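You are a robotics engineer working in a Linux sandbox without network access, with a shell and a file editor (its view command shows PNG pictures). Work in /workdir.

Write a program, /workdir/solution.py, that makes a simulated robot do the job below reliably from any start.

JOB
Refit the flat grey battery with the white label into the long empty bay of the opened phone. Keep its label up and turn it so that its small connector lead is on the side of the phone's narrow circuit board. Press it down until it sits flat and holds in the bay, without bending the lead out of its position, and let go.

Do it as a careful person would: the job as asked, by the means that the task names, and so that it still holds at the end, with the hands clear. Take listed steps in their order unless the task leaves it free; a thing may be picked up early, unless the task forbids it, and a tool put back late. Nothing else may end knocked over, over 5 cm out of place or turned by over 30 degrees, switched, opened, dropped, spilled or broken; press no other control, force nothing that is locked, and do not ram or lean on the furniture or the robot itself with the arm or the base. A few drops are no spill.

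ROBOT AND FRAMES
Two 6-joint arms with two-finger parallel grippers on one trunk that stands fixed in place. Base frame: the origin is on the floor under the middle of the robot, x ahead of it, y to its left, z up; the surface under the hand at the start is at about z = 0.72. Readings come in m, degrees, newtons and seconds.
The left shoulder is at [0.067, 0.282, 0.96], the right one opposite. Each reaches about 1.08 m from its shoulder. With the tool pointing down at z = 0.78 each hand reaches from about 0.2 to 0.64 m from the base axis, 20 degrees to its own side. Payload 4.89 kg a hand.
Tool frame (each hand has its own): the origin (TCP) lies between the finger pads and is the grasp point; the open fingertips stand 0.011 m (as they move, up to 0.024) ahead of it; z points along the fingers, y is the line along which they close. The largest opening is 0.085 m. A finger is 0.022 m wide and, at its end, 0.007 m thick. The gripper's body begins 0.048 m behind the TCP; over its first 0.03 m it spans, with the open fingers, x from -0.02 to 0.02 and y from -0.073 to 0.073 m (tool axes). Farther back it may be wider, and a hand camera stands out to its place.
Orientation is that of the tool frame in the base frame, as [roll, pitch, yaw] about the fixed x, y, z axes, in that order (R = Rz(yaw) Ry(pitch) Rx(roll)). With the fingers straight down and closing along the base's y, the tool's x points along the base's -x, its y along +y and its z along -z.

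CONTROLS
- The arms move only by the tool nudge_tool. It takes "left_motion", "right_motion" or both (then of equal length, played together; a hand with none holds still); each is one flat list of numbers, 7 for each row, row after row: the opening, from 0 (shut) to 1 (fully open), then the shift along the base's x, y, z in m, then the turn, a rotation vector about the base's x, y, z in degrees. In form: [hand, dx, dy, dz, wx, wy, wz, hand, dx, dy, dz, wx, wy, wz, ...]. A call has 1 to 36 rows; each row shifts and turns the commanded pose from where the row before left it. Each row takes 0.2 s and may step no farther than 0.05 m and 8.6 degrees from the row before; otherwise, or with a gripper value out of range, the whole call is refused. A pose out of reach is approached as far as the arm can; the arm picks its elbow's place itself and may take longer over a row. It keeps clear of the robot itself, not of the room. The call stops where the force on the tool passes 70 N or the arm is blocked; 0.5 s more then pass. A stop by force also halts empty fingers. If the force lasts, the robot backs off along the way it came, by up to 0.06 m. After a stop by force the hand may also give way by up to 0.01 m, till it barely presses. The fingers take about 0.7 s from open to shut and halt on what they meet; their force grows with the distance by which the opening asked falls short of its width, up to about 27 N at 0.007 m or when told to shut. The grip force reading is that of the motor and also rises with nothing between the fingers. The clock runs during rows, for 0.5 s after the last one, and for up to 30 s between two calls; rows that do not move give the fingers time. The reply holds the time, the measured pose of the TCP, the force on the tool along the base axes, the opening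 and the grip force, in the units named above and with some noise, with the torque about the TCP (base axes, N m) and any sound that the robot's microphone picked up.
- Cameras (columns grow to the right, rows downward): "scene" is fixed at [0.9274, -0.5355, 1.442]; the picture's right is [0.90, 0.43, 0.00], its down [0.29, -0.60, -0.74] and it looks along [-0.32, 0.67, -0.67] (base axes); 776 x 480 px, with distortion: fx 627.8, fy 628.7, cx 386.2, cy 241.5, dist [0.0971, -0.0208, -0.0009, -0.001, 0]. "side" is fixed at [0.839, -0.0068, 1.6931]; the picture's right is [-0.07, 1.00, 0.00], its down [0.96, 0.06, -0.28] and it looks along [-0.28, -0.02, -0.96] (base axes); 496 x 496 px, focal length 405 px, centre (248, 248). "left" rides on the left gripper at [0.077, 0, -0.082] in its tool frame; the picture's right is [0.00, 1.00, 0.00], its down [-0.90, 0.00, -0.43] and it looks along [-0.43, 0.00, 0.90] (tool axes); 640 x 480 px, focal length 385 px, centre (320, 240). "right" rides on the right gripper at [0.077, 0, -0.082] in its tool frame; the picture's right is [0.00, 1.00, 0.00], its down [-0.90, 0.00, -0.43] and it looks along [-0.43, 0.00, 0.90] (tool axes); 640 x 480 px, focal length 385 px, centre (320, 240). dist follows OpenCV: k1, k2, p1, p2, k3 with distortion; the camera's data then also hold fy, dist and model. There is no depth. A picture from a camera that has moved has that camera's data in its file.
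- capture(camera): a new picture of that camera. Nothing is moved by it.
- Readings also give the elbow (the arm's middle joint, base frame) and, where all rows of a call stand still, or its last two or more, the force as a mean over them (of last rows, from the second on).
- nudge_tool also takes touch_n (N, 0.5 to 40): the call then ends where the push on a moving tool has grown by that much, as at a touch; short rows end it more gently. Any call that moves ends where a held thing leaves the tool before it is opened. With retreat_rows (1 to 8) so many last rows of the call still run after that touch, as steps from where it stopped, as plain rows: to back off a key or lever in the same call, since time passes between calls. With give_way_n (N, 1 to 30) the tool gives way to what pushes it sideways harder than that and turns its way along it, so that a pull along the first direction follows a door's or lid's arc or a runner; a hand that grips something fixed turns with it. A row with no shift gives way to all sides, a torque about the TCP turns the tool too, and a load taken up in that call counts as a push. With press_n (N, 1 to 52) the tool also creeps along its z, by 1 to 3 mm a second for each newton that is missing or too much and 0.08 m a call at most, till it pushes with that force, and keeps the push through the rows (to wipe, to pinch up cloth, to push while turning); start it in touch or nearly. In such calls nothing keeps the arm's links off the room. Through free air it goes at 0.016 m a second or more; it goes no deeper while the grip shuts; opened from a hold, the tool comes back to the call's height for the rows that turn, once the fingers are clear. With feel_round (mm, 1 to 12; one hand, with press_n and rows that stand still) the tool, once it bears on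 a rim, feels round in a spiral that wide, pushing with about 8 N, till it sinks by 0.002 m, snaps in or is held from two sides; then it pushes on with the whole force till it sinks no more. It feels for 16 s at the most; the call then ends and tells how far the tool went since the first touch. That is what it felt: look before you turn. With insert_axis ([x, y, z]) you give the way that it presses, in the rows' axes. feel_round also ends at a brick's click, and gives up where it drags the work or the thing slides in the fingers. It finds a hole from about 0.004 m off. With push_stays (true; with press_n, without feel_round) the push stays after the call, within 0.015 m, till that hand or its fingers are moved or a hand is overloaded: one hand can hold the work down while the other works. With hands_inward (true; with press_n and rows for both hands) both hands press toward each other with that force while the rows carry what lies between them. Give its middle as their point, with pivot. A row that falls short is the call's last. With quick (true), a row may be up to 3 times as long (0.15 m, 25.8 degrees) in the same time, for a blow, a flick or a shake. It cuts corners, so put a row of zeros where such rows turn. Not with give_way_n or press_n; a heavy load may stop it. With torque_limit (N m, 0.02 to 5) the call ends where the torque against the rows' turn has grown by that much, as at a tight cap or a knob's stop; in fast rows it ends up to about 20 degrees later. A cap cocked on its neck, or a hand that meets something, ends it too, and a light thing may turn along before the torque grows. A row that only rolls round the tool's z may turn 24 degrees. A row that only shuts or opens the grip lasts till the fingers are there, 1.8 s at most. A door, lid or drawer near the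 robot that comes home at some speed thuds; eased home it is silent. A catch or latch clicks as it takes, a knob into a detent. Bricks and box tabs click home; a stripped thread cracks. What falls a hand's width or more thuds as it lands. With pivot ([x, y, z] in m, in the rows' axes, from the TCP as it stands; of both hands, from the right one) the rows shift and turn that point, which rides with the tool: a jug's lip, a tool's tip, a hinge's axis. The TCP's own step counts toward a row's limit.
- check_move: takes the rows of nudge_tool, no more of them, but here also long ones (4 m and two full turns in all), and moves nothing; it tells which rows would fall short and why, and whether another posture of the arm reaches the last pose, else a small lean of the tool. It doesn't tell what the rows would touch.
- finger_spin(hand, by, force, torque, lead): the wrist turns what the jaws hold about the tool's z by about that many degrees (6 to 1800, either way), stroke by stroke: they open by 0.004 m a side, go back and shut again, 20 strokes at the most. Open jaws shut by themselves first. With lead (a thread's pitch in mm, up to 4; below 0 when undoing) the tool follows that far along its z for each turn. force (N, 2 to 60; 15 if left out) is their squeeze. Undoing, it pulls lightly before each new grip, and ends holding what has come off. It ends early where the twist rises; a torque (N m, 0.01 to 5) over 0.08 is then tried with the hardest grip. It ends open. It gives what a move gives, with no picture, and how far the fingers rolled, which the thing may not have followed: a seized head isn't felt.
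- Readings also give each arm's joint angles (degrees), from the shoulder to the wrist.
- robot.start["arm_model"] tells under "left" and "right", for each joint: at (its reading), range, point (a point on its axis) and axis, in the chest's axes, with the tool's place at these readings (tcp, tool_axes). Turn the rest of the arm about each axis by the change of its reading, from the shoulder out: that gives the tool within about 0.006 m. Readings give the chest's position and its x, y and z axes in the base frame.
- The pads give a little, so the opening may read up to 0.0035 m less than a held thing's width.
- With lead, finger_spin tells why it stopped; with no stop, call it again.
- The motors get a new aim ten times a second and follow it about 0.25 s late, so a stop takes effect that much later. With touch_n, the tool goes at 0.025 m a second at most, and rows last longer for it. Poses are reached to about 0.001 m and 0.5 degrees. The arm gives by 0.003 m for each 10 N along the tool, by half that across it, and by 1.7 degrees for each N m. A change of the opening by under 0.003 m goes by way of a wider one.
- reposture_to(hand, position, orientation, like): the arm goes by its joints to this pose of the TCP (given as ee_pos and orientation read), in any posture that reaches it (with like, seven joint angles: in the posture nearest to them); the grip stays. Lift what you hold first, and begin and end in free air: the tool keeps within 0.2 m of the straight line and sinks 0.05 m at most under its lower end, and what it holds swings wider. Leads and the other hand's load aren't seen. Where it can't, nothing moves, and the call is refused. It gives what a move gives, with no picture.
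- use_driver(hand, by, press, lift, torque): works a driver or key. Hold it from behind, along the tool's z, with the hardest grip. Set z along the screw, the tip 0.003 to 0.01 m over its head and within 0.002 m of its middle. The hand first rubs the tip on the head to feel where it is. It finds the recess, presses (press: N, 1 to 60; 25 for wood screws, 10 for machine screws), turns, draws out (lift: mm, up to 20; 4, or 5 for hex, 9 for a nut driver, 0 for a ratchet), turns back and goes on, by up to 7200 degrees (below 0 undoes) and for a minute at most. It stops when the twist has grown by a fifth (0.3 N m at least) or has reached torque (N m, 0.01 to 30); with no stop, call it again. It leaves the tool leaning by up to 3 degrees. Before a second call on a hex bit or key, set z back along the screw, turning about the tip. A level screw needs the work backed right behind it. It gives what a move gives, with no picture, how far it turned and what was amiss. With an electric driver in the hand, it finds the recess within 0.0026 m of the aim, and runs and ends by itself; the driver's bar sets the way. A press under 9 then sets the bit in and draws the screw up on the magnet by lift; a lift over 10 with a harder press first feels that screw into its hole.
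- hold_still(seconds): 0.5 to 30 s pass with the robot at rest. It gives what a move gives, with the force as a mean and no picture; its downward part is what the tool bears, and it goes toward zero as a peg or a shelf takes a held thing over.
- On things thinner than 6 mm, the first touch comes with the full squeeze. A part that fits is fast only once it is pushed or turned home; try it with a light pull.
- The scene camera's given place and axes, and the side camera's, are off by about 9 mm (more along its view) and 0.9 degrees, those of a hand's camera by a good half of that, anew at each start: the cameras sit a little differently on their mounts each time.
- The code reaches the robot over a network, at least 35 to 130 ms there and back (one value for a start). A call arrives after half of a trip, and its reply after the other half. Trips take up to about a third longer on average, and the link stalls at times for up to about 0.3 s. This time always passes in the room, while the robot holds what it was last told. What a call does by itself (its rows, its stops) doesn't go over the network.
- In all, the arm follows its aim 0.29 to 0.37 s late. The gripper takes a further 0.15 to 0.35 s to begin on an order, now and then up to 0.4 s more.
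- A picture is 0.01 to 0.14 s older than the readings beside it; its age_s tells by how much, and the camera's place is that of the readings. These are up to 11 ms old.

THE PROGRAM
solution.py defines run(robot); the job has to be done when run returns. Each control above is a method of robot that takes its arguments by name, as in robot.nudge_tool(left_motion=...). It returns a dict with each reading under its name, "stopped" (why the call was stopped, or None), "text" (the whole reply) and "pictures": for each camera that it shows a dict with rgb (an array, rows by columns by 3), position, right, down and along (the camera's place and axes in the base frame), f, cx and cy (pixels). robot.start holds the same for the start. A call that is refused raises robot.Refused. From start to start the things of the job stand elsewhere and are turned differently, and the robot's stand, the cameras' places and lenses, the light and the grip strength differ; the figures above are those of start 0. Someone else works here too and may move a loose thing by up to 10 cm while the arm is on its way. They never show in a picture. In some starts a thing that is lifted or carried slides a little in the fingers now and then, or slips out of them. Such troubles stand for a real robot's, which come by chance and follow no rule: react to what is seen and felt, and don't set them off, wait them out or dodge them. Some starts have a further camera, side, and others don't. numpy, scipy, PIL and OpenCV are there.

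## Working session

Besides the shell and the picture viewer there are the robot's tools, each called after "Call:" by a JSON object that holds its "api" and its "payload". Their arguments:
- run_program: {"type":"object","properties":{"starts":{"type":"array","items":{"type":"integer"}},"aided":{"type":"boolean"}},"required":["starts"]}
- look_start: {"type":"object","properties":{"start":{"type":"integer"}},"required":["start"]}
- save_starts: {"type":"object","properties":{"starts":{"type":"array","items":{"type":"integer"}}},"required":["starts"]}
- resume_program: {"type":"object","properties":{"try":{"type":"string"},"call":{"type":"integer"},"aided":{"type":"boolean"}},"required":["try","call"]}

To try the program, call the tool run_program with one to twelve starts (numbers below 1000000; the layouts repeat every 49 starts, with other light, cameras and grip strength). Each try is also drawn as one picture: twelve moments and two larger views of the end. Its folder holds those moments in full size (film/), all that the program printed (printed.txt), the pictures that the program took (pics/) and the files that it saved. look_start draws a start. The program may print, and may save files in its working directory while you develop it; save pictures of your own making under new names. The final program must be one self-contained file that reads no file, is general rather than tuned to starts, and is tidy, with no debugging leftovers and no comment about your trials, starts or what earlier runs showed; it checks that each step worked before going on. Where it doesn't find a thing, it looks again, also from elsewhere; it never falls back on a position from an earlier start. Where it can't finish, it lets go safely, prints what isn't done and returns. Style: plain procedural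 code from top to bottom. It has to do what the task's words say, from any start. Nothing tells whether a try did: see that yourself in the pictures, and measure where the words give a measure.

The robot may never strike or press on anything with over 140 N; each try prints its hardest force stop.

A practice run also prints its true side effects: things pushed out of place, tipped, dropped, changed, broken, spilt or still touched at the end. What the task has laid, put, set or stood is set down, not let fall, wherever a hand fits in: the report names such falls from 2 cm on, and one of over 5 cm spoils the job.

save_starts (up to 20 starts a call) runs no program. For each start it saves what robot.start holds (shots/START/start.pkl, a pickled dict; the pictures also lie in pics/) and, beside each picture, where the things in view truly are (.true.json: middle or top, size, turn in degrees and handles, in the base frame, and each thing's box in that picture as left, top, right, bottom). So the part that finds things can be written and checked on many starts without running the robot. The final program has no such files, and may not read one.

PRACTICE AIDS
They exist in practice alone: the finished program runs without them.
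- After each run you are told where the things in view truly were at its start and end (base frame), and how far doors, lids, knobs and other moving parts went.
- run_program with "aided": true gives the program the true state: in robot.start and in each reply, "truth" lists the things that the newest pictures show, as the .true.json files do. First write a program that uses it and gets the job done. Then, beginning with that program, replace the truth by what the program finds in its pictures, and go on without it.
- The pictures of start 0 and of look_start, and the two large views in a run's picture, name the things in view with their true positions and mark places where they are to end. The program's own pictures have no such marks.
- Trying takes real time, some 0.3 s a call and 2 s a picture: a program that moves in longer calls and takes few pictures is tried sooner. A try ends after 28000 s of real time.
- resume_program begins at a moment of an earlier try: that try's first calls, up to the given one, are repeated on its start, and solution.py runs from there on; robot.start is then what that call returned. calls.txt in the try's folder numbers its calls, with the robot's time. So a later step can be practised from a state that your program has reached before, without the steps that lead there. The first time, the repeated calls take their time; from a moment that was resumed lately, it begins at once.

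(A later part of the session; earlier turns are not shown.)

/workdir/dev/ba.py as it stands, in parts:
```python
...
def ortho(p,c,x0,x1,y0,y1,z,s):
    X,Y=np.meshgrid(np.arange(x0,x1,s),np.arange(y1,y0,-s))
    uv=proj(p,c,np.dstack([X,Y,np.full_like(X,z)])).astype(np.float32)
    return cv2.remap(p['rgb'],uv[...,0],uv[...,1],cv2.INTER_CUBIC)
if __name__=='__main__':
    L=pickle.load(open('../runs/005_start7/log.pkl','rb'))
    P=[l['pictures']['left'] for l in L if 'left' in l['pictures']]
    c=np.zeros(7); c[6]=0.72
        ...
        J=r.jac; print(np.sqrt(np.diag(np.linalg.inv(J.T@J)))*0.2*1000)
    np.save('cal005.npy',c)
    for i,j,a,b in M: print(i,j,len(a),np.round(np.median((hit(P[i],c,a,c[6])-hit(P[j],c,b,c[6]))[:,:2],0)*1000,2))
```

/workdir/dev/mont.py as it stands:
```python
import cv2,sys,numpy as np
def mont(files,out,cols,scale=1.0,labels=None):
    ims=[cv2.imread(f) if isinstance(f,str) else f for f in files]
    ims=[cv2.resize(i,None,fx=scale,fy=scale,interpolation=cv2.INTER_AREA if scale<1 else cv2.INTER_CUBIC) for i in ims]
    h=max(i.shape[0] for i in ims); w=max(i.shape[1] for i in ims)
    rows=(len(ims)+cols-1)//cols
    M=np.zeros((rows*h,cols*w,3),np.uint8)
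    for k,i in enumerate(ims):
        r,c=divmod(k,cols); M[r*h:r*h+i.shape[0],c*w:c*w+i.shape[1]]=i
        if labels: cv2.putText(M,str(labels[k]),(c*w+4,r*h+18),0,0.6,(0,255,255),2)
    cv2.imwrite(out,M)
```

```bash
cd /workdir/dev; python3 - <<'E'
from ba import *
L=pickle.load(open('../runs/005_start7/log.pkl','rb'))
P=[l['pictures']['left'] for l in L if 'left' in l['pictures']]
c=np.load('cal005.npy')
s=0.0001
def grid(o,box,cx,cy):
    o=cv2.cvtColor(o,cv2.COLOR_RGB2BGR).copy()
    for x in range(-90,91,10):
        u=int((cx+x/1000-box[0])/s); cv2.line(o,(u,0),(u,12),(0,0,255),1); cv2.putText(o,str(x),(u-10,26),0,0.45,(0,0,255),1)
    for y in range(-50,51,10):
        v=int((box[3]-cy-y/1000)/s); cv2.line(o,(0,v),(12,v),(0,0,255),1); cv2.putText(o,str(y),(14,v+4),0,0.45,(0,0,255),1)
    return o
box=(0.894-0.09,0.894+0.09,0.017-0.045,0.017+0.045)
o=[grid(ortho(P[k],c,*box,0.7235,s),box,0.894,0.017) for k in (7,3)]
cv2.imwrite('m1.png',np.vstack(o))
E
```

```text
(no output)
```

View /workdir/dev/m1.png

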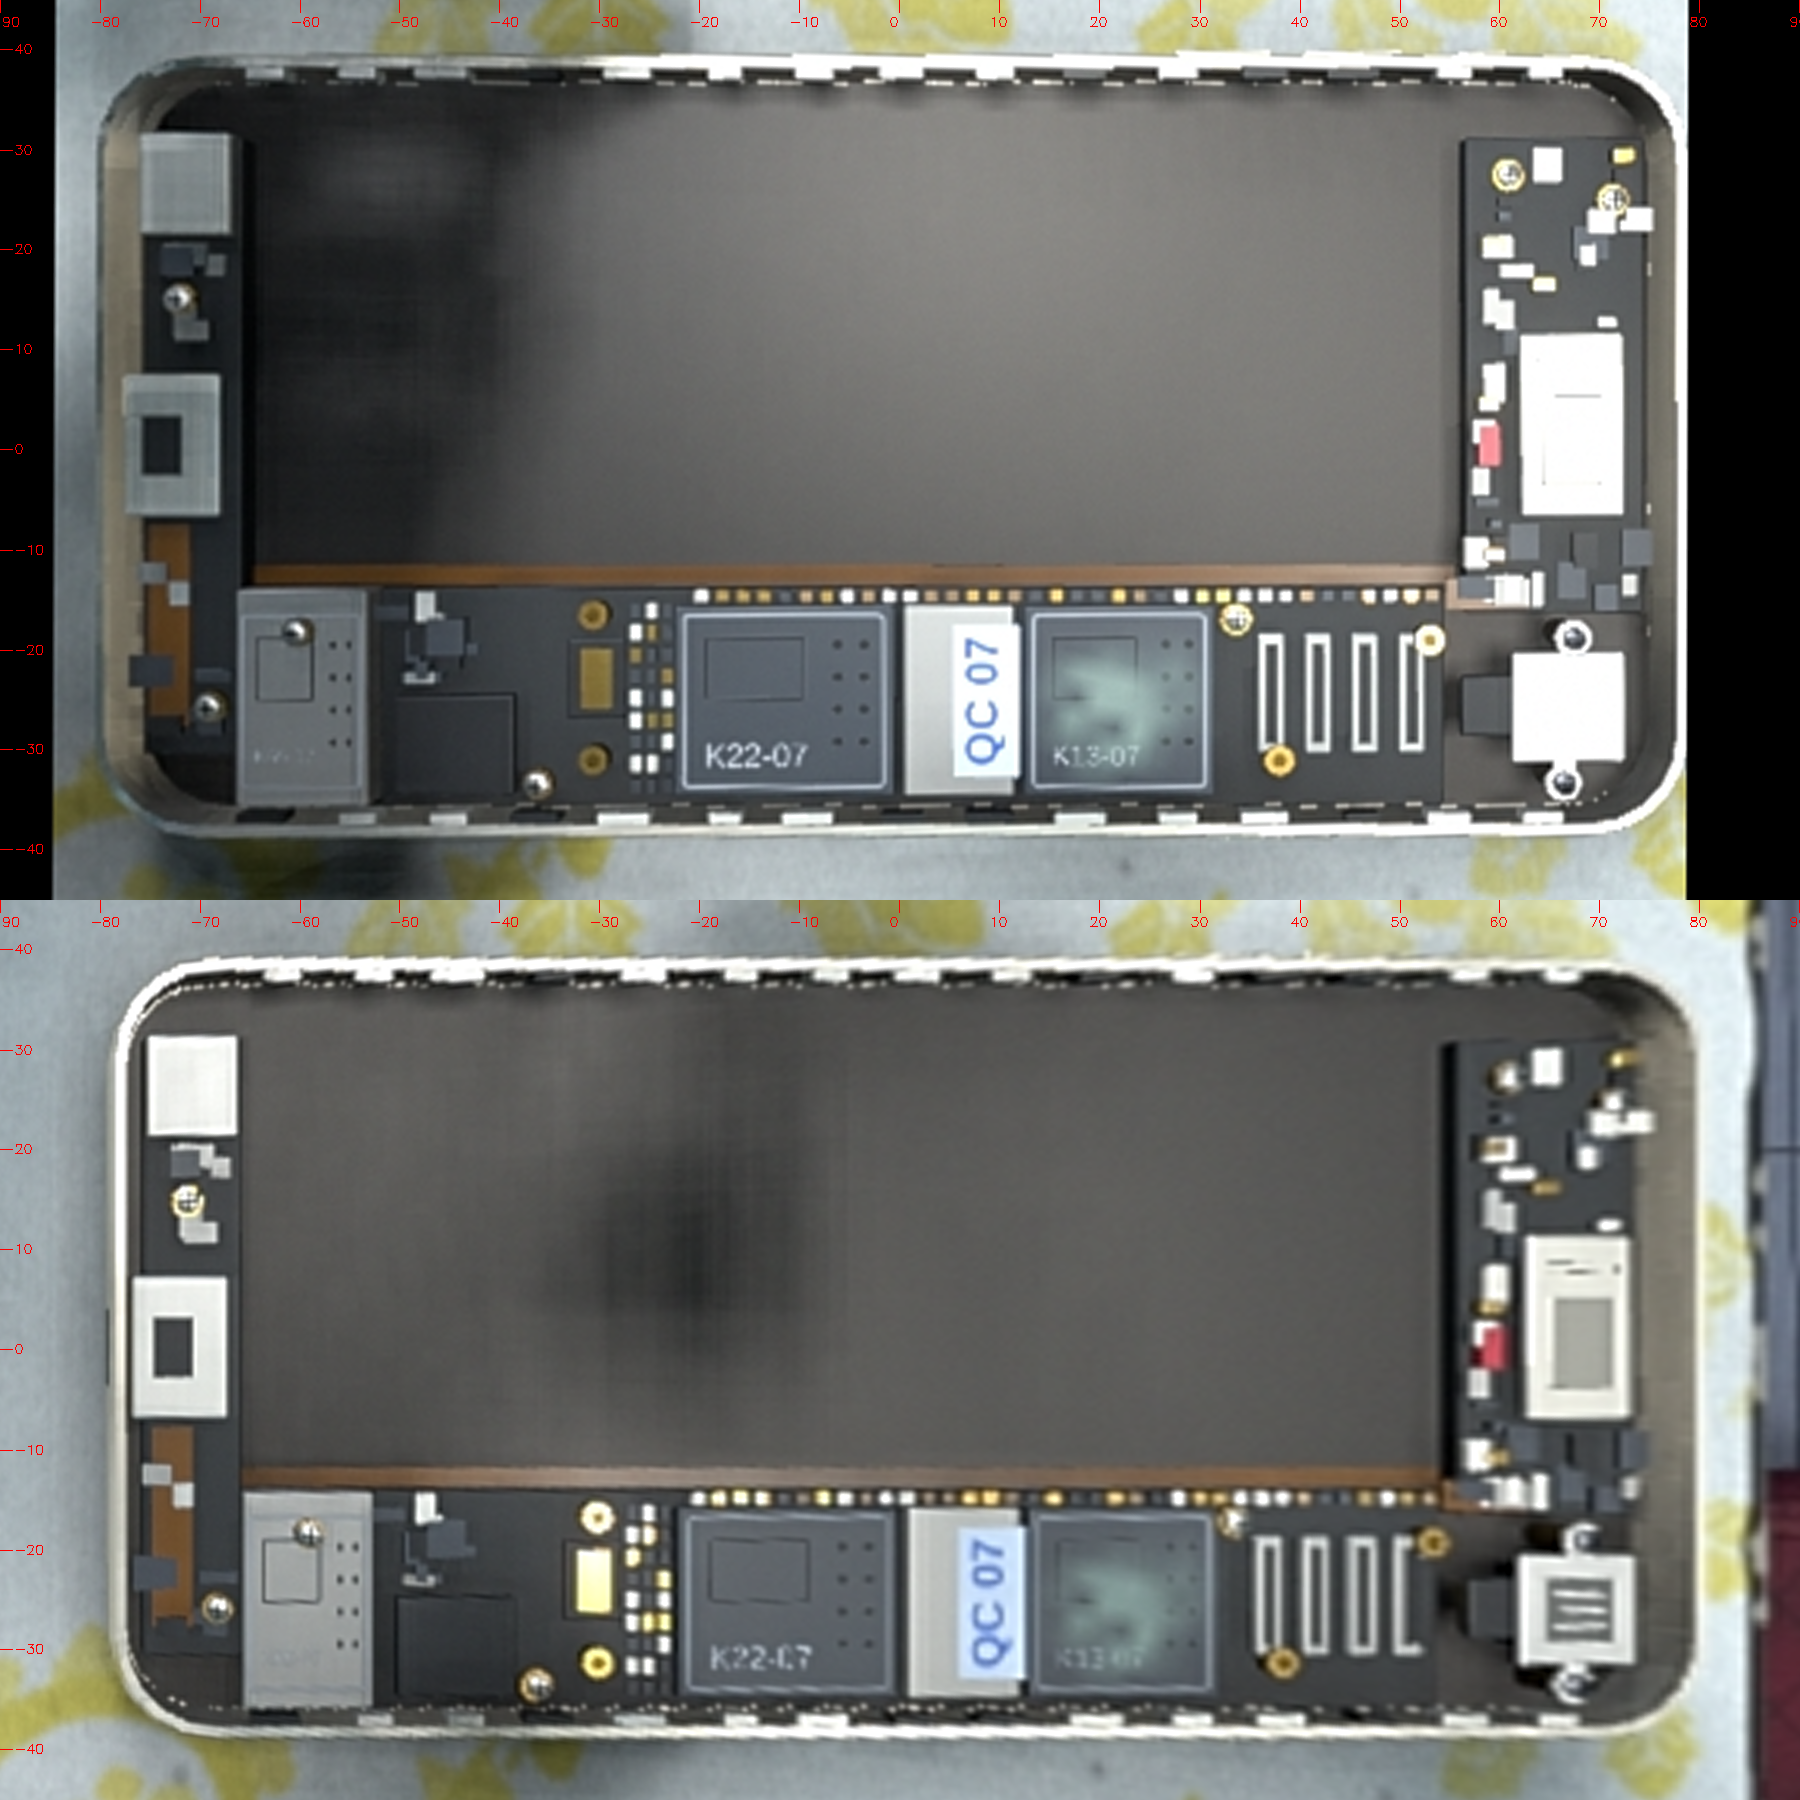

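```bash
cd /workdir; cat > dev/exp_head.py <<'E'
import numpy as np, pickle, json
from scipy.spatial.transform import Rotation as Rot
np.set_printoptions(suppress=True, linewidth=200)
def pose(r):
    return np.array(r['left_ee_pos']), Rot.from_euler('xyz', r['left_orientation'], degrees=True).as_matrix()
def tool(head, tilt, far=False):
    R = Rot.from_euler('z', head, degrees=True).as_matrix() @ Rot.from_euler('y', -tilt, degrees=True).as_matrix()
    return R @ (np.diag([1, -1, -1.]) if far else np.diag([-1, 1, -1.]))
def show(tag, r):
    extra = [l for l in r['text'].split('\n') if not l.startswith(('left', 'right', 'chest', 'time'))]
    print(f"{r['time_s']:6.1f}", tag, r['left_ee_pos'], r['left_orientation'], 'F', r['left_force'], 'T', r['left_torque'], 'open', r['left_opening'], r['left_gripper_force'], r['stopped'], extra)
    return r
def move(robot, r, p, R, g, step=0.025, **kw):
    p0, R0 = pose(r)
    d = np.array(p) - p0; w = Rot.from_matrix(R @ R0.T).as_rotvec(degrees=True)
    n = int(max(1, np.ceil(np.linalg.norm(d) / step), np.ceil(np.linalg.norm(w) / 6)))
    r = robot.nudge_tool(left_motion=[g, *(d / n), *(w / n)] * n, **kw)
    return show(f'move {np.round(p,4)}', r)
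def rel(robot, g, d, n=1, **kw):
    return show(f'rel {d} x{n}', robot.nudge_tool(left_motion=[g, *d, 0, 0, 0] * n, **kw))
LOG = []
def shot(robot, r, cam='left', tag=''):
    c = robot.capture(camera=cam)
    c = dict(c); c['r'] = {k: v for k, v in r.items() if k not in ('pictures', 'truth')}; c['tag'] = tag
    LOG.append(c)
    T = {t['name']: t for t in c.get('truth', [])}
    print('   shot', len(LOG) - 1, tag, [(n, T[n]['centre'], T[n].get('yaw'), T[n].get('tilt'), T[n].get('now'), T[n].get('foot_top_z')) for n in ('phone battery', 'opened phone', 'phone battery lead') if n in T])
    if cam == 'left':
        p, R = pose(r); q = c['pictures']['left']
        print('      cam in tool', np.round(R.T @ (q['position'] - p) * 1000, 1), np.round(R.T @ q['along'], 4), q['age_s'])
    return T
def dump():
    pickle.dump(LOG, open('log.pkl', 'wb'))
def tip(w):
    return 0.011 - 0.044 + np.sqrt(0.0575**2 - (0.037 - (0.085 - w) / 2)**2)
E
cat dev/exp_head.py - > solution.py <<'E'
def run(robot):
    r = robot.start
    r = move(robot, r, [0.62, 0.02, 0.95], tool(0, 0), 1)
    r = move(robot, r, [0.68, 0.02, 0.90], tool(0, 0), 1); shot(robot, r)
    for i in range(3):
        r = show('hold', robot.hold_still(seconds=0.5)); shot(robot, r)
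    for i in range(2): r = rel(robot, 1, [0, 0, 0])
    for i in range(4): r = rel(robot, 1, [0, 0.0005, 0])
    for i in range(4): r = rel(robot, 1, [0, -0.0005, 0])
    for i in range(3): r = rel(robot, 1, [0.0005, 0, 0])
    for i in range(3): r = rel(robot, 1, [-0.0005, 0, 0])
    r = move(robot, r, [0.77, 0.0, 0.84], tool(90, 0), 1)
    r = show('hold', robot.hold_still(seconds=0.5)); shot(robot, r)
    g = 0.06 / 0.085
    r = move(robot, r, [0.77, 0.02, 0.77], tool(90, 0), 1)
    r = show('hold', robot.hold_still(seconds=0.5)); shot(robot, r)
    r = move(robot, r, [0.77, 0.02, 0.72 + tip(0.06) + 0.008], tool(90, 0), g)
    r = show('hold', robot.hold_still(seconds=0.5)); shot(robot, r); shot(robot, r, 'scene')
    r = rel(robot, g, [0, 0, -0.001], 14, touch_n=2)
    r = show('hold', robot.hold_still(seconds=0.5))
    for i in range(4): r = rel(robot, g, [0, 0, 0.001])
    r = rel(robot, 0, [0, 0, 0])
    r = show('hold', robot.hold_still(seconds=0.5)); shot(robot, r)
    r = rel(robot, 0, [0, 0, 0.003], 4); shot(robot, r)
    p, R = pose(r)
    r = move(robot, r, [0.66, 0.02, p[2]], tool(90, 0), 0, step=0.01); shot(robot, r)
    r = move(robot, r, [0.66, 0.02, p[2]], tool(140, 0), 0, step=0.01); shot(robot, r)
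    r = rel(robot, 0, [0, 0, -0.001], 16, touch_n=2); shot(robot, r)
    r = rel(robot, g, [0, 0, 0])
    r = rel(robot, g, [0, 0, 0.02], 3); T = shot(robot, r)
    r = move(robot, r, [0.66, 0.02, 0.80], tool(50, 0), 1)
    r = show('hold', robot.hold_still(seconds=0.5)); shot(robot, r)
    r = move(robot, r, [0.66, 0.02, 0.80], tool(-40, 0), 1)
    r = show('hold', robot.hold_still(seconds=0.5)); T = shot(robot, r)
    b = T['phone battery']; R = tool(b['yaw'], 22)
    low = lambda w: R @ [0.011, 0, tip(w)]
    at = np.array([*b['centre'][:2], 0.72]) - 0.004 * np.array([np.cos(np.radians(b['yaw'])), np.sin(np.radians(b['yaw'])), 0])
    r = move(robot, r, at - low(0.047) + [0, 0, 0.04], R, g); shot(robot, r)
    r = move(robot, r, at - low(0.047) + [0, 0, 0.006], R, g)
    r = rel(robot, g, [0, 0, -0.001], 14, touch_n=2)
    r = show('hold', robot.hold_still(seconds=0.5))
    for i in range(4): r = rel(robot, g, [0, 0, 0.001])
    r = rel(robot, 0, [0, 0, 0])
    r = show('hold', robot.hold_still(seconds=0.5)); shot(robot, r)
    r = rel(robot, 0, [0, 0, 0.003], 5); T = shot(robot, r)
    p, R = pose(r)
    r = move(robot, r, p, tool(0, 22), 0); T = shot(robot, r)
    r = move(robot, r, [0.76, 0.029, p[2]], tool(0, 22), 0, step=0.01); T = shot(robot, r)
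    p, R = pose(r)
    d = np.array([0.8895, 0.029]) - T['phone battery']['centre'][:2]
    r = move(robot, r, p + [*d, 0], tool(0, 22), 0, step=0.01)
    r = show('hold', robot.hold_still(seconds=0.5)); T = shot(robot, r); shot(robot, r, 'scene')
    dump()
E
```

```text
(no output)
```

Call:
{"api": "run_program", "payload": {"starts": [7], "aided": true}}

```text
start 7: the program ran to its end; ended at 96 s after 83 calls; force stops 0; side effects: battery is still touched; picture: runs/006_start7/film.png
truly, at the start (base frame, m): opened phone middle [0.894, 0.017, 0.723], turned 0.0 degrees; alcohol bottle cap middle [0.4, -0.1, 0.822], turned 90.0 degrees; navy curtain middle [0.624, -0.382, 1.033], its own corners [[0.604, -0.549, 0.153], [0.633, -0.208, 0.154], [0.637, -0.205, 1.91], [0.619, -0.55, 1.91]], 2% lying open; sealed cleaner tin middle [0.729, 0.173, 0.788], turned 83.0 degrees; alcohol bottle middle [0.4, -0.1, 0.766], turned 90.0 degrees; glass screen guard middle [0.652, 0.271, 0.72], turned 142.0 degrees; teal precision screwdriver middle [0.5, 0.106, 0.728], turned 90.0 degrees; plastic spudger middle [0.5, 0.3, 0.723], turned 90.0 degrees; parts case handle middle [0.415, 0.05, 0.806], turned to -0.0 degrees (shut 0.0, open 178.0); phone display middle [0.777, 0.167, 0.792], turned 173.0 degrees; parts case latch middle [0.442, 0.05, 0.756], turned to 0.0 degrees (shut 0.0, open 80.0); parts case lid middle [0.4, 0.05, 0.792], turned to -0.0 degrees (shut 0.0, open 100.0); driver swivel cap middle [0.5, 0.037, 0.726], turned to 0.0 degrees (shut 0.0, open 360.0); lamp lower arm middle [0.839, 0.308, 0.942], turned to -0.0 degrees (shut -15.0, open 35.0); white wiping rag middle [0.743, 0.313, 0.724], its own corners [[0.743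, 0.214, 0.721], [0.679, 0.306, 0.721], [0.746, 0.407, 0.721], [0.681, 0.321, 0.723]], 58% lying open; aluminium parts case middle [0.4, 0.05, 0.745], turned 90.0 degrees
truly, at the end (base frame, m): opened phone middle [0.895, 0.017, 0.723], turned 0.0 degrees; phone battery middle [0.89, 0.027, 0.736], turned 1.0 degrees; phone battery lead middle [0.863, -0.006, 0.737], turned to -0.0 degrees (shut 0.0, open 95.0); board screw middle [0.859, -0.017, 0.723], turned 0.0 degrees; board screw middle [0.836, -0.002, 0.725], turned 0.0 degrees; board screw middle [0.824, 0.031, 0.724], turned 0.0 degrees; board screw middle [0.827, -0.009, 0.724], turned 0.0 degrees; antenna plate middle [0.962, 0.019, 0.725], turned 0.0 degrees; camera bracket middle [0.962, -0.009, 0.725], turned 0.0 degrees; opening pick middle [0.872, 0.133, 0.72], turned 78.0 degrees; steel probe middle [0.862, 0.145, 0.722], turned 60.0 degrees; battery cover middle [0.791, 0.099, 0.72], turned -13.0 degrees; black mini screwdriver middle [0.868, 0.166, 0.724], turned 58.0 degrees; sim card middle [0.865, -0.127, 0.747], turned 96.0 degrees; sim tray middle [0.861, -0.128, 0.746], turned 96.0 degrees; cleaning toothbrush middle [0.863, 0.184, 0.725], turned -120.0 degrees
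truly, parts that move: parts case handle turns from 0 (shut) to 178 (open) degrees: -0 at the start, -0 to -0 on the way, -0 at the end; parts case latch turns from 0 (shut) to 80 (open) degrees: 0 at the start, 0 to 0 on the way, 0 at the end; parts case lid turns from 0 (shut) to 100 (open) degrees: -0 at the start, -0 to -0 on the way, -0 at the end; driver swivel cap turns from 0 (shut) to 360 (open) degrees: 0 at the start, 0 to 0 on the way, 0 at the end; lamp lower arm turns from -15 (shut) to 35 (open) degrees: -0 at the start, -0 to -0 on the way, -0 at the end; phone battery lead turns from 0 (shut) to 95 (open) degrees: -0 at the start, -0 to -0 on the way, -0 at the end
79.9, 21.8, 88.7] F [-0.1, -0.4, 3.4] T [-0.03, 0.01, -0.01] open 0.0471 30.6 None []
   shot 17  [('phone battery', [0.779, 0.02, 0.722], -91.0, 0, None, [0.72, 0.724]), ('opened phone', [0.895, 0.017, 0.723], 0.0, 0, None, [0.72, 0.727]), ('phone battery lead', [0.746, 0.048, 0.723], None, None, -0.0, None)]
      cam in tool [ 77.1  -0.8 -81.9] [-0.4309 -0.0014  0.9024] 0.027
  85.7 rel [0, 0, 0.003] x5 [0.7783, 0.0212, 0.7604] [179.9, 21.8, 88.7] F [-0.4, 0.6, -1.3] T [0.01, 0.01, 0.04] open 0.0471 30.7 None []
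   shot 18  [('phone battery', [0.778, 0.02, 0.736], -91.0, 0, None, [0.734, 0.738]), ('opened phone', [0.895, 0.017, 0.723], 0.0, 0, None, [0.72, 0.727]), ('phone battery lead', [0.745, 0.047, 0.737], None, None, -0.0, None)]
      cam in tool [ 77.2  -0.8 -81.8] [-0.4304 -0.0015  0.9027] 0.035
  90.0 move [0.7783 0.0212 0.7604] [0.7784, 0.0214, 0.7601] [179.9, 21.9, 179.7] F [0.7, 0.1, -0.8] T [-0.02, 0.01, 0.04] open 0.0471 30.2 None []
   shot 19  [('phone battery', [0.78, 0.022, 0.736], 0.0, 0, None, [0.734, 0.738]), ('opened phone', [0.895, 0.017, 0.723], 0.0, 0, None, [0.72, 0.727]), ('phone battery lead', [0.753, -0.012, 0.737], None, None, -0.0, None)]
      cam in tool [ 77.4   0.6 -82.1] [-0.4289 -0.0011  0.9034] 0.049
  91.4 move [0.76   0.029  0.7604] [0.7608, 0.0295, 0.7604] [179.9, 21.9, -179.8] F [0.6, 0.3, 0.3] T [-0.03, -0.01, -0.02] open 0.0471 30.5 None []
   shot 20  [('phone battery', [0.762, 0.03, 0.736], 1.0, 0, None, [0.734, 0.738]), ('opened phone', [0.895, 0.017, 0.723], 0.0, 0, None, [0.72, 0.727]), ('phone battery lead', [0.735, -0.004, 0.737], None, None, -0.0, None)]
      cam in tool [ 78.    0.3 -82.4] [-0.4293 -0.0016  0.9032] 0.034
  94.9 move [0.8883 0.0285 0.7604] [0.8876, 0.027, 0.7609] [180.0, 22.3, -179.8] F [0.6, 0.1, -0.4] T [-0.02, -0.01, 0.0] open 0.0471 29.9 None []
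  96.0 hold [0.8876, 0.0272, 0.7607] [180.0, 22.3, -179.8] F [0.0, 0.2, 0.3] T [0.0, -0.01, -0.02] open 0.0471 30.8 None []
   shot 21  [('phone battery', [0.889, 0.028, 0.736], 1.0, 0, None, [0.734, 0.739]), ('opened phone', [0.895, 0.017, 0.723], 0.0, 0, None, [0.72, 0.727]), ('phone battery lead', [0.863, -0.006, 0.737], None, None, -0.0, None)]
      cam in tool [ 76.9   0.7 -82.1] [-0.4288 -0.0007  0.9034] 0.05
   shot 22  [('phone battery', [0.889, 0.027, 0.736], 1.0, 0, None, [0.734, 0.739]), ('opened phone', [0.895, 0.017, 0.723], 0.0, 0, None, [0.72, 0.727]), ('phone battery lead', [0.863, -0.006, 0.737], None, None, -0.0, None)]
```

```bash
cd /workdir/runs/006_start7; sed -e "s/'phone battery lead'.*//; s/'phone battery'/B/; s/'opened phone'/P/; s/, None//g; s/None \[\]//" printed.txt | cut -c1-200
```

```text
   2.3 move [0.62 0.02 0.95] [0.6197, 0.0201, 0.9497] [179.9, 0.0, -180.0] F [0.4, 0.4, -0.2] T [0.04, 0.0, 0.02] open 0.085 0.0 
   3.9 move [0.68 0.02 0.9 ] [0.6806, 0.0192, 0.9005] [-180.0, -0.1, -180.0] F [0.2, 0.6, -0.5] T [0.0, -0.02, 0.01] open 0.085 0.1 
   shot 0  [(B, [0.77, 0.02, 0.722], -90.0, 0, [0.72, 0.724]), (P, [0.894, 0.017, 0.723], 0.0, 0, [0.72, 0.727]), (
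      cam in tool [ 77.5   0.3 -81.7] [-0.4304 -0.0005  0.9027] 0.025
   5.1 hold [0.6803, 0.0194, 0.9005] [-180.0, 0.0, -180.0] F [0.2, 0.3, 0.2] T [0.04, -0.01, 0.02] open 0.085 0.2 
   shot 1  [(B, [0.77, 0.02, 0.722], -90.0, 0, [0.72, 0.724]), (P, [0.894, 0.017, 0.723], 0.0, 0, [0.72, 0.727]), (
      cam in tool [ 77.4   0.2 -81.9] [-0.4294 -0.0006  0.9031] 0.046
   6.4 hold [0.6804, 0.0194, 0.9005] [-180.0, 0.0, -180.0] F [-0.7, -0.6, 0.7] T [0.0, 0.0, 0.0] open 0.085 0.0 
   shot 2  [(B, [0.77, 0.02, 0.722], -90.0, 0, [0.72, 0.724]), (P, [0.894, 0.017, 0.723], 0.0, 0, [0.72, 0.727]), (
      cam in tool [ 77.5   0.2 -81.9] [-0.4293 -0.0006  0.9031] 0.023
   7.6 hold [0.6804, 0.0194, 0.9005] [-180.0, 0.0, -180.0] F [-0.1, -0.3, -0.2] T [0.01, 0.02, -0.01] open 0.085 0.1 
   shot 3  [(B, [0.77, 0.02, 0.722], -90.0, 0, [0.72, 0.724]), (P, [0.894, 0.017, 0.723], 0.0, 0, [0.72, 0.727]), (
      cam in tool [ 77.5   0.2 -81.9] [-0.4293 -0.0006  0.9031] 0.034
   8.7 rel [0, 0, 0] x1 [0.6803, 0.0193, 0.9005] [-180.0, 0.0, -180.0] F [-0.1, -1.2, -0.7] T [0.01, -0.01, -0.01] open 0.085 0.1 
   9.7 rel [0, 0, 0] x1 [0.6804, 0.0194, 0.9005] [-180.0, 0.0, -180.0] F [-0.2, 0.8, -0.2] T [-0.02, 0.02, -0.01] open 0.085 0.0 
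  10.6 rel [0, 0.0005, 0] x1 [0.6805, 0.0202, 0.9004] [-180.0, 0.0, -180.0] F [-0.9, -0.2, -0.5] T [-0.01, -0.01, 0.01] open 0.085 0.0 
  11.6 rel [0, 0.0005, 0] x1 [0.6805, 0.0202, 0.9004] [-180.0, 0.0, -180.0] F [0.6, -0.8, 0.4] T [-0.03, 0.01, 0.02] open 0.085 0.1 
  12.5 rel [0, 0.0005, 0] x1 [0.6806, 0.0213, 0.9004] [-180.0, 0.0, -180.0] F [-0.9, -0.1, -0.1] T [0.0, -0.04, 0.02] open 0.085 0.0 
  13.5 rel [0, 0.0005, 0] x1 [0.6806, 0.0212, 0.9004] [-180.0, 0.0, -180.0] F [0.1, -0.6, 0.1] T [-0.02, 0.0, -0.04] open 0.085 0.0 
  14.4 rel [0, -0.0005, 0] x1 [0.6806, 0.0212, 0.9004] [-180.0, 0.0, -180.0] F [-0.1, 0.4, 0.3] T [-0.01, 0.0, 0.0] open 0.085 0.0 
  15.4 rel [0, -0.0005, 0] x1 [0.6806, 0.0212, 0.9004] [-180.0, 0.0, -180.0] F [-0.4, 0.0, 0.3] T [-0.07, 0.0, 0.01] open 0.085 0.1 
  16.4 rel [0, -0.0005, 0] x1 [0.6803, 0.0202, 0.9006] [-180.0, 0.0, -180.0] F [-0.3, -0.2, -0.1] T [-0.02, -0.05, 0.01] open 0.085 0.1 
  17.4 rel [0, -0.0005, 0] x1 [0.6803, 0.0202, 0.9006] [-180.0, 0.0, -180.0] F [-1.5, -0.9, -0.3] T [0.0, -0.02, 0.02] open 0.085 0.1 
  18.4 rel [0.0005, 0, 0] x1 [0.6812, 0.0199, 0.9006] [-180.0, 0.0, -180.0] F [0.3, -1.1, -0.1] T [0.03, -0.04, -0.03] open 0.085 0.2 
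  19.3 rel [0.0005, 0, 0] x1 [0.6813, 0.0199, 0.9006] [-180.0, 0.0, -180.0] F [0.4, 0.0, -0.5] T [-0.01, 0.02, 0.0] open 0.085 0.1 
  20.3 rel [0.0005, 0, 0] x1 [0.6822, 0.0195, 0.9007] [-180.0, 0.0, -180.0] F [-0.4, 0.4, -0.7] T [0.0, -0.02, 0.04] open 0.085 0.0 
  21.2 rel [-0.0005, 0, 0] x1 [0.6813, 0.02, 0.9006] [-180.0, 0.0, -180.0] F [0.5, 0.1, 0.0] T [0.0, 0.02, -0.01] open 0.085 0.0 
  22.2 rel [-0.0005, 0, 0] x1 [0.6813, 0.02, 0.9006] [-180.0, 0.0, -180.0] F [-0.9, 0.6, 0.5] T [0.0, 0.0, 0.0] open 0.085 0.2 
  23.1 rel [-0.0005, 0, 0] x1 [0.6804, 0.0202, 0.9007] [-180.0, 0.0, -180.0] F [0.8, 1.7, 0.2] T [-0.02, -0.04, -0.01] open 0.085 0.0 
  26.9 move [0.77 0.   0.84] [0.7707, 0.0004, 0.8404] [-179.6, 0.1, -89.9] F [0.3, -0.1, 0.1] T [0.0, 0.0, -0.02] open 0.085 0.1 
  28.0 hold [0.7707, 0.0004, 0.8405] [-179.6, 0.1, -90.0] F [-0.8, 0.9, -0.1] T [0.02, 0.02, 0.02] open 0.085 0.1 
   shot 4  [(B, [0.77, 0.02, 0.722], -90.0, 0, [0.72, 0.724]), (P, [0.894, 0.017, 0.723], 0.0, 0, [0.72, 0.727]), (
      cam in tool [ 76.5   0.5 -81.6] [-0.4305  0.0006  0.9027] 0.02
  29.5 move [0.77 0.02 0.77] [0.77, 0.0195, 0.7695] [179.8, -0.3, -90.0] F [0.4, 0.1, -0.5] T [-0.03, 0.01, 0.02] open 0.085 0.1 
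  30.6 hold [0.7701, 0.0193, 0.7692] [179.9, -0.2, -89.9] F [-0.7, -0.2, 0.7] T [-0.01, 0.0, 0.03] open 0.085 0.1 
   shot 5  [(B, [0.77, 0.02, 0.722], -90.0, 0, [0.72, 0.724]), (P, [0.894, 0.017, 0.723], 0.0, 0, [0.72, 0.727]), (
      cam in tool [ 76.5   0.5 -81.8] [-0.4297  0.0009  0.903 ] 0.019
  32.3 move [0.77  0.02  0.747] [0.7704, 0.0204, 0.7472] [179.9, 0.3, -90.0] F [-0.6, 0.4, 0.4] T [-0.04, -0.02, 0.0] open 0.0603 0.0 
  33.4 hold [0.7704, 0.0204, 0.7473] [179.9, 0.3, -89.9] F [0.5, 0.5, -0.2] T [-0.02, -0.02, -0.02] open 0.0603 0.1 
   shot 6  [(B, [0.77, 0.02, 0.722], -90.0, 0, [0.72, 0.724]), (P, [0.894, 0.017, 0.723], 0.0, 0, [0.72, 0.727]), (
      cam in tool [ 76.3   0.5 -81.7] [-0.4301  0.0003  0.9028] 0.036
   shot 7  [(B, [0.77, 0.02, 0.722], -90.0, 0, [0.72, 0.724]), (P, [0.894, 0.017, 0.723], 0.0, 0, [0.72, 0.727]), (
  36.6 rel [0, 0, -0.001] x14 [0.7697, 0.0206, 0.739] [179.9, 0.3, -89.9] F [-0.4, -0.1, 1.7] T [-0.01, -0.05, -0.04] open 0.0603 0.2 stopped in row 12 (left hand): the force on the tool changed by as
  37.8 hold [0.7697, 0.0206, 0.739] [179.9, 0.3, -90.0] F [-0.1, 0.7, -0.3] T [0.01, -0.04, 0.0] open 0.0603 0.0 
  38.8 rel [0, 0, 0.001] x1 [0.7695, 0.0206, 0.74] [179.9, 0.3, -89.9] F [-0.2, 0.7, -0.6] T [0.03, 0.02, 0.02] open 0.0603 0.1 
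  39.7 rel [0, 0, 0.001] x1 [0.7699, 0.0207, 0.7409] [179.9, 0.3, -89.9] F [-0.1, 1.1, 0.7] T [0.0, -0.06, 0.01] open 0.0603 0.0 
  40.7 rel [0, 0, 0.001] x1 [0.7699, 0.0207, 0.7412] [179.9, 0.3, -89.9] F [-0.5, 0.6, -0.3] T [-0.01, -0.01, -0.01] open 0.0603 0.0 
  41.8 rel [0, 0, 0.001] x1 [0.7695, 0.0207, 0.7423] [179.9, 0.3, -89.9] F [0.2, -0.3, 0.0] T [0.02, 0.01, 0.03] open 0.0603 0.0 
  44.1 rel [0, 0, 0] x1 [0.77, 0.0195, 0.7471] [-179.8, 0.1, -90.0] F [-2.0, -0.7, 9.6] T [-0.02, 0.0, -0.05] open 0.0001 21.1 
  45.2 hold [0.7701, 0.0195, 0.7471] [-179.8, 0.1, -90.0] F [-1.0, -0.3, 9.5] T [-0.03, 0.06, 0.0] open 0.0001 21.3 
   shot 8  [(B, [0.778, 0.02, 0.722], -91.0, 0, [0.72, 0.724]), (P, [0.894, 0.017, 0.723], 0.0, 0, [0.72, 0.727]), (
      cam in tool [ 76.5   0.3 -81.8] [-0.4299  0.0005  0.9029] 0.034
  46.8 rel [0, 0, 0.003] x4 [0.7698, 0.021, 0.7497] [-180.0, 0.2, -90.0] F [1.2, -0.6, -0.5] T [-0.03, -0.01, 0.03] open 0.0001 25.4 stopped in row 4 (left hand): the held thing left the tool; the com
   shot 9  [(B, [0.778, 0.02, 0.722], -91.0, 0, [0.72, 0.724]), (P, [0.894, 0.017, 0.723], 0.0, 0, [0.72, 0.727]), (
      cam in tool [ 76.4   0.5 -82. ] [-0.4302  0.0009  0.9027] 0.033
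  49.9 move [0.66   0.02   0.7497] [0.6599, 0.0201, 0.7496] [-179.9, 0.2, -90.0] F [0.6, 0.7, -1.0] T [0.0, 0.0, 0.01] open 0.0001 24.6 
   shot 10  [(B, [0.778, 0.02, 0.722], -91.0, 0, [0.72, 0.724]), (P, [0.894, 0.017, 0.723], 0.0, 0, [0.72, 0.727]), (
      cam in tool [ 76.8   0.5 -81.9] [-0.4298  0.0015  0.9029] 0.034
  52.6 move [0.66   0.02   0.7497] [0.6599, 0.0201, 0.7496] [179.8, -0.1, -40.0] F [0.8, 0.8, -0.2] T [-0.01, 0.01, -0.02] open 0.0001 25.1 
   shot 11  [(B, [0.778, 0.02, 0.722], -91.0, 0, [0.72, 0.724]), (P, [0.894, 0.017, 0.723], 0.0, 0, [0.72, 0.727]), (
      cam in tool [ 76.4   0.4 -81.7] [-0.431  -0.0004  0.9024] 0.043
  54.9 rel [0, 0, -0.001] x16 [0.6598, 0.02, 0.7439] [179.8, -0.1, -40.1] F [-0.6, -0.4, -0.3] T [0.0, 0.02, 0.0] open 0.0001 25.8 stopped in row 8 (left hand): the force on the tool changed by as muc
   shot 12  [(B, [0.778, 0.02, 0.722], -91.0, 0, [0.72, 0.724]), (P, [0.894, 0.017, 0.723], 0.0, 0, [0.72, 0.727]), (
      cam in tool [ 76.4   0.1 -81.8] [-0.4311  0.0002  0.9023] 0.028
  56.8 rel [0, 0, 0] x1 [0.6598, 0.0199, 0.744] [179.9, -0.1, -40.1] F [-0.1, 0.4, 0.9] T [0.01, -0.03, 0.01] open 0.0602 0.1 
  58.1 rel [0, 0, 0.02] x3 [0.6597, 0.0199, 0.8034] [179.9, -0.1, -40.1] F [0.7, 0.2, 0.5] T [0.01, -0.03, -0.02] open 0.0602 0.1 
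   shot 13  [(B, [0.778, 0.02, 0.722], -91.0, 0, [0.72, 0.724]), (P, [0.894, 0.017, 0.723], 0.0, 0, [0.72, 0.727]), (
      cam in tool [ 76.2  -0.1 -82. ] [-0.4308  0.001   0.9025] 0.023
  62.0 move [0.66 0.02 0.8 ] [0.6598, 0.0201, 0.8002] [179.9, -0.1, -129.9] F [-0.2, 0.3, 0.5] T [-0.02, 0.02, 0.0] open 0.085 0.0 
  63.1 hold [0.6598, 0.0201, 0.8004] [179.9, -0.1, -129.8] F [0.1, -0.3, -0.3] T [0.01, -0.04, 0.0] open 0.085 0.2 
   shot 14  [(B, [0.778, 0.02, 0.722], -91.0, 0, [0.72, 0.724]), (P, [0.894, 0.017, 0.723], 0.0, 0, [0.72, 0.727]), (
      cam in tool [ 76.9   0.6 -82. ] [-0.4294 -0.0001  0.9032] 0.051
  67.2 move [0.66 0.02 0.8 ] [0.6598, 0.0202, 0.8003] [-179.9, -0.1, 139.9] F [0.1, -0.4, -1.2] T [0.0, -0.02, 0.03] open 0.085 0.0 
  68.3 hold [0.6598, 0.0201, 0.8003] [-179.9, -0.1, 140.0] F [-0.5, 0.2, -0.1] T [0.01, -0.03, 0.01] open 0.085 0.0 
   shot 15  [(B, [0.778, 0.02, 0.722], -91.0, 0, [0.72, 0.724]), (P, [0.894, 0.017, 0.723], 0.0, 0, [0.72, 0.727]), (
      cam in tool [ 77.6  -0.3 -82.1] [-0.4295 -0.0008  0.9031] 0.026
  71.3 move [0.778  0.0219 0.7842] [0.7774, 0.0222, 0.7843] [180.0, 22.3, 89.2] F [-0.9, -0.1, 0.1] T [0.01, 0.0, 0.0] open 0.0601 0.0 
   shot 16  [(B, [0.778, 0.02, 0.722], -91.0, 0, [0.72, 0.724]), (P, [0.894, 0.017, 0.723], 0.0, 0, [0.72, 0.727]), (
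      cam in tool [ 76.4   0.2 -82.5] [-0.4292 -0.0024  0.9032] 0.05
  72.6 move [0.778  0.0219 0.7502] [0.7789, 0.0217, 0.7513] [-180.0, 21.8, 88.7] F [-0.2, 0.0, -0.6] T [-0.04, -0.02, 0.0] open 0.0601 0.0 
  75.6 rel [0, 0, -0.001] x14 [0.7788, 0.0218, 0.7416] [-180.0, 21.8, 88.7] F [-0.1, -0.1, 1.4] T [-0.02, 0.01, 0.01] open 0.0601 0.0 stopped in row 12 (left hand): the force on the tool changed by as
  76.7 hold [0.7788, 0.0218, 0.7416] [-180.0, 21.8, 88.7] F [-0.7, 0.2, -0.5] T [-0.03, 0.0, 0.03] open 0.0601 0.1 
  77.6 rel [0, 0, 0.001] x1 [0.7789, 0.0218, 0.7426] [-180.0, 21.8, 88.7] F [-0.8, -0.3, -0.3] T [-0.02, -0.01, 0.02] open 0.0601 0.2 
  78.6 rel [0, 0, 0.001] x1 [0.7788, 0.0219, 0.7435] [-180.0, 21.8, 88.7] F [0.9, 0.1, -0.7] T [-0.04, 0.01, 0.05] open 0.0601 0.1 
  79.5 rel [0, 0, 0.001] x1 [0.7789, 0.0217, 0.7448] [-180.0, 21.8, 88.7] F [0.2, 0.0, -0.8] T [-0.03, -0.06, 0.05] open 0.0601 0.0 
  80.5 rel [0, 0, 0.001] x1 [0.7789, 0.0219, 0.7459] [-180.0, 21.8, 88.7] F [-0.2, 0.4, 0.4] T [0.02, 0.02, 0.01] open 0.0601 0.0 
  82.7 rel [0, 0, 0] x1 [0.779, 0.0219, 0.7462] [179.9, 21.8, 88.7] F [-0.5, 0.1, 3.0] T [0.01, 0.03, 0.01] open 0.0471 31.1 
  83.8 hold [0.779, 0.0219, 0.7462] [179.9, 21.8, 88.7] F [-0.1, -0.4, 3.4] T [-0.03, 0.01, -0.01] open 0.0471 30.6 
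   shot 17  [(B, [0.779, 0.02, 0.722], -91.0, 0, [0.72, 0.724]), (P, [0.895, 0.017, 0.723], 0.0, 0, [0.72, 0.727]), (
      cam in tool [ 77.1  -0.8 -81.9] [-0.4309 -0.0014  0.9024] 0.027
  85.7 rel [0, 0, 0.003] x5 [0.7783, 0.0212, 0.7604] [179.9, 21.8, 88.7] F [-0.4, 0.6, -1.3] T [0.01, 0.01, 0.04] open 0.0471 30.7 
   shot 18  [(B, [0.778, 0.02, 0.736], -91.0, 0, [0.734, 0.738]), (P, [0.895, 0.017, 0.723], 0.0, 0, [0.72, 0.727]), (
      cam in tool [ 77.2  -0.8 -81.8] [-0.4304 -0.0015  0.9027] 0.035
  90.0 move [0.7783 0.0212 0.7604] [0.7784, 0.0214, 0.7601] [179.9, 21.9, 179.7] F [0.7, 0.1, -0.8] T [-0.02, 0.01, 0.04] open 0.0471 30.2 
   shot 19  [(B, [0.78, 0.022, 0.736], 0.0, 0, [0.734, 0.738]), (P, [0.895, 0.017, 0.723], 0.0, 0, [0.72, 0.727]), (
      cam in tool [ 77.4   0.6 -82.1] [-0.4289 -0.0011  0.9034] 0.049
  91.4 move [0.76   0.029  0.7604] [0.7608, 0.0295, 0.7604] [179.9, 21.9, -179.8] F [0.6, 0.3, 0.3] T [-0.03, -0.01, -0.02] open 0.0471 30.5 
   shot 20  [(B, [0.762, 0.03, 0.736], 1.0, 0, [0.734, 0.738]), (P, [0.895, 0.017, 0.723], 0.0, 0, [0.72, 0.727]), (
      cam in tool [ 78.    0.3 -82.4] [-0.4293 -0.0016  0.9032] 0.034
  94.9 move [0.8883 0.0285 0.7604] [0.8876, 0.027, 0.7609] [180.0, 22.3, -179.8] F [0.6, 0.1, -0.4] T [-0.02, -0.01, 0.0] open 0.0471 29.9 
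  96.0 hold [0.8876, 0.0272, 0.7607] [180.0, 22.3, -179.8] F [0.0, 0.2, 0.3] T [0.0, -0.01, -0.02] open 0.0471 30.8 
   shot 21  [(B, [0.889, 0.028, 0.736], 1.0, 0, [0.734, 0.739]), (P, [0.895, 0.017, 0.723], 0.0, 0, [0.72, 0.727]), (
      cam in tool [ 76.9   0.7 -82.1] [-0.4288 -0.0007  0.9034] 0.05
   shot 22  [(B, [0.889, 0.027, 0.736], 1.0, 0, [0.734, 0.739]), (P, [0.895, 0.017, 0.723], 0.0, 0, [0.72, 0.727]), (
```

View /workdir/runs/006_start7/film.png

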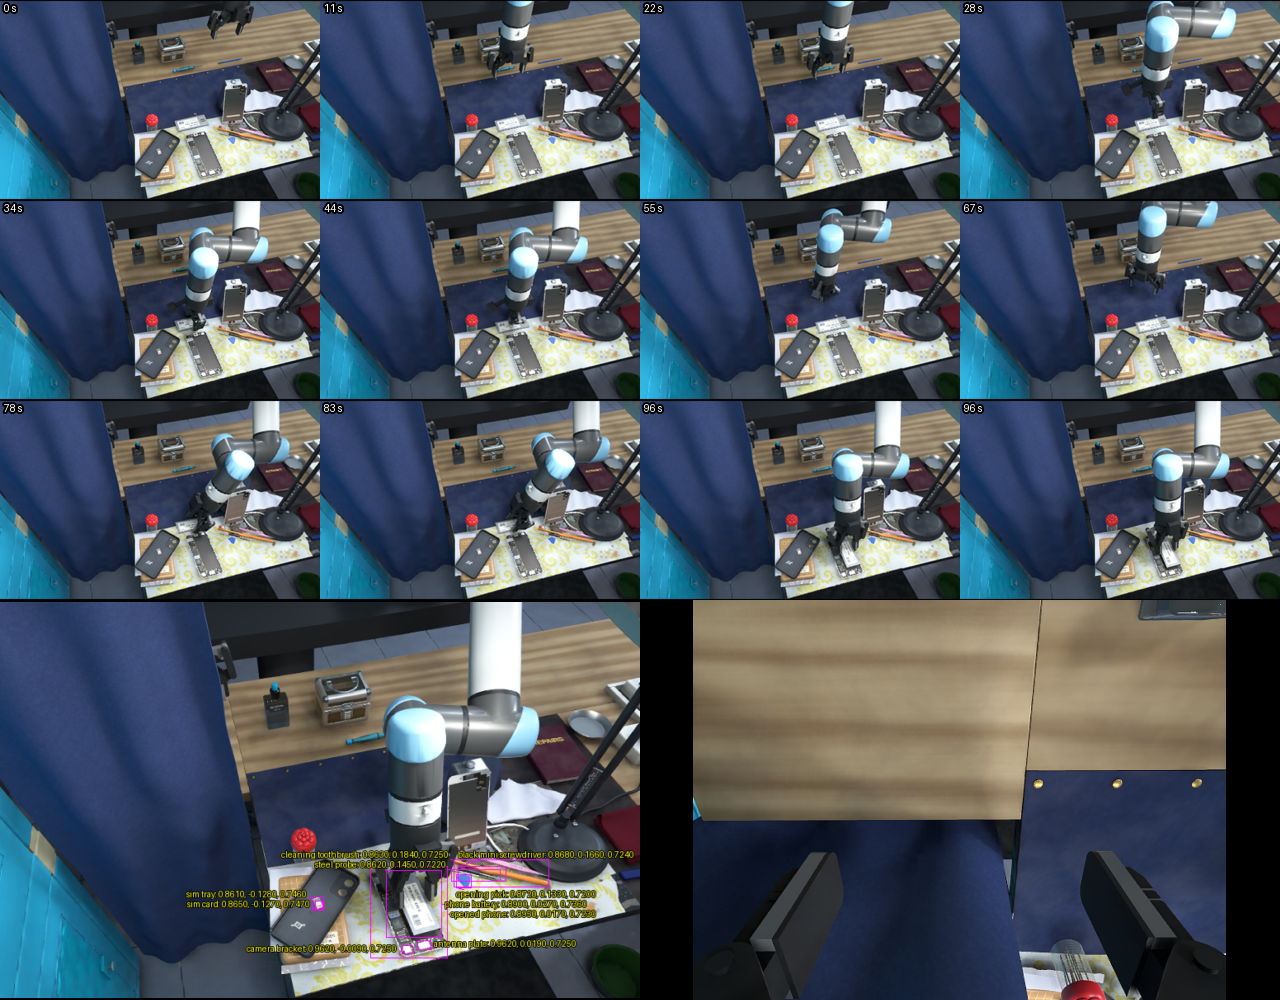

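```bash
cd /workdir/dev; cat > showlog.py <<'E'
import sys,pickle,cv2
from mont import *
run=sys.argv[1]; idx=[int(a) for a in sys.argv[4:]]
L=pickle.load(open(f'../runs/{run}/log.pkl','rb'))
ims=[cv2.cvtColor(list(L[i]['pictures'].values())[0]['rgb'],cv2.COLOR_RGB2BGR) for i in idx]
mont(ims,'m1.png',int(sys.argv[2]),float(sys.argv[3]),idx)
E
python3 showlog.py 006_start7 3 1 5 6 8 16 17 21; grep -h stopped ../runs/006_start7/printed.txt | cut -c150-
```

```text
12 (left hand): the force on the tool changed by as much as was asked; the commanded pose now lies on the row's line, as far along as the tool got ["stopped in row 12 (left hand): the force on the tool changed by as much as was asked; the commanded pose now lies on the row's line, as far along as the tool got"]
 (left hand): the held thing left the tool; the commanded pose is now the measured one ['stopped in row 4 (left hand): the held thing left the tool; the commanded pose is now the measured one']
left hand): the force on the tool changed by as much as was asked; the commanded pose now lies on the row's line, as far along as the tool got ["stopped in row 8 (left hand): the force on the tool changed by as much as was asked; the commanded pose now lies on the row's line, as far along as the tool got"]
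12 (left hand): the force on the tool changed by as much as was asked; the commanded pose now lies on the row's line, as far along as the tool got ["stopped in row 12 (left hand): the force on the tool changed by as much as was asked; the commanded pose now lies on the row's line, as far along as the tool got"]
```

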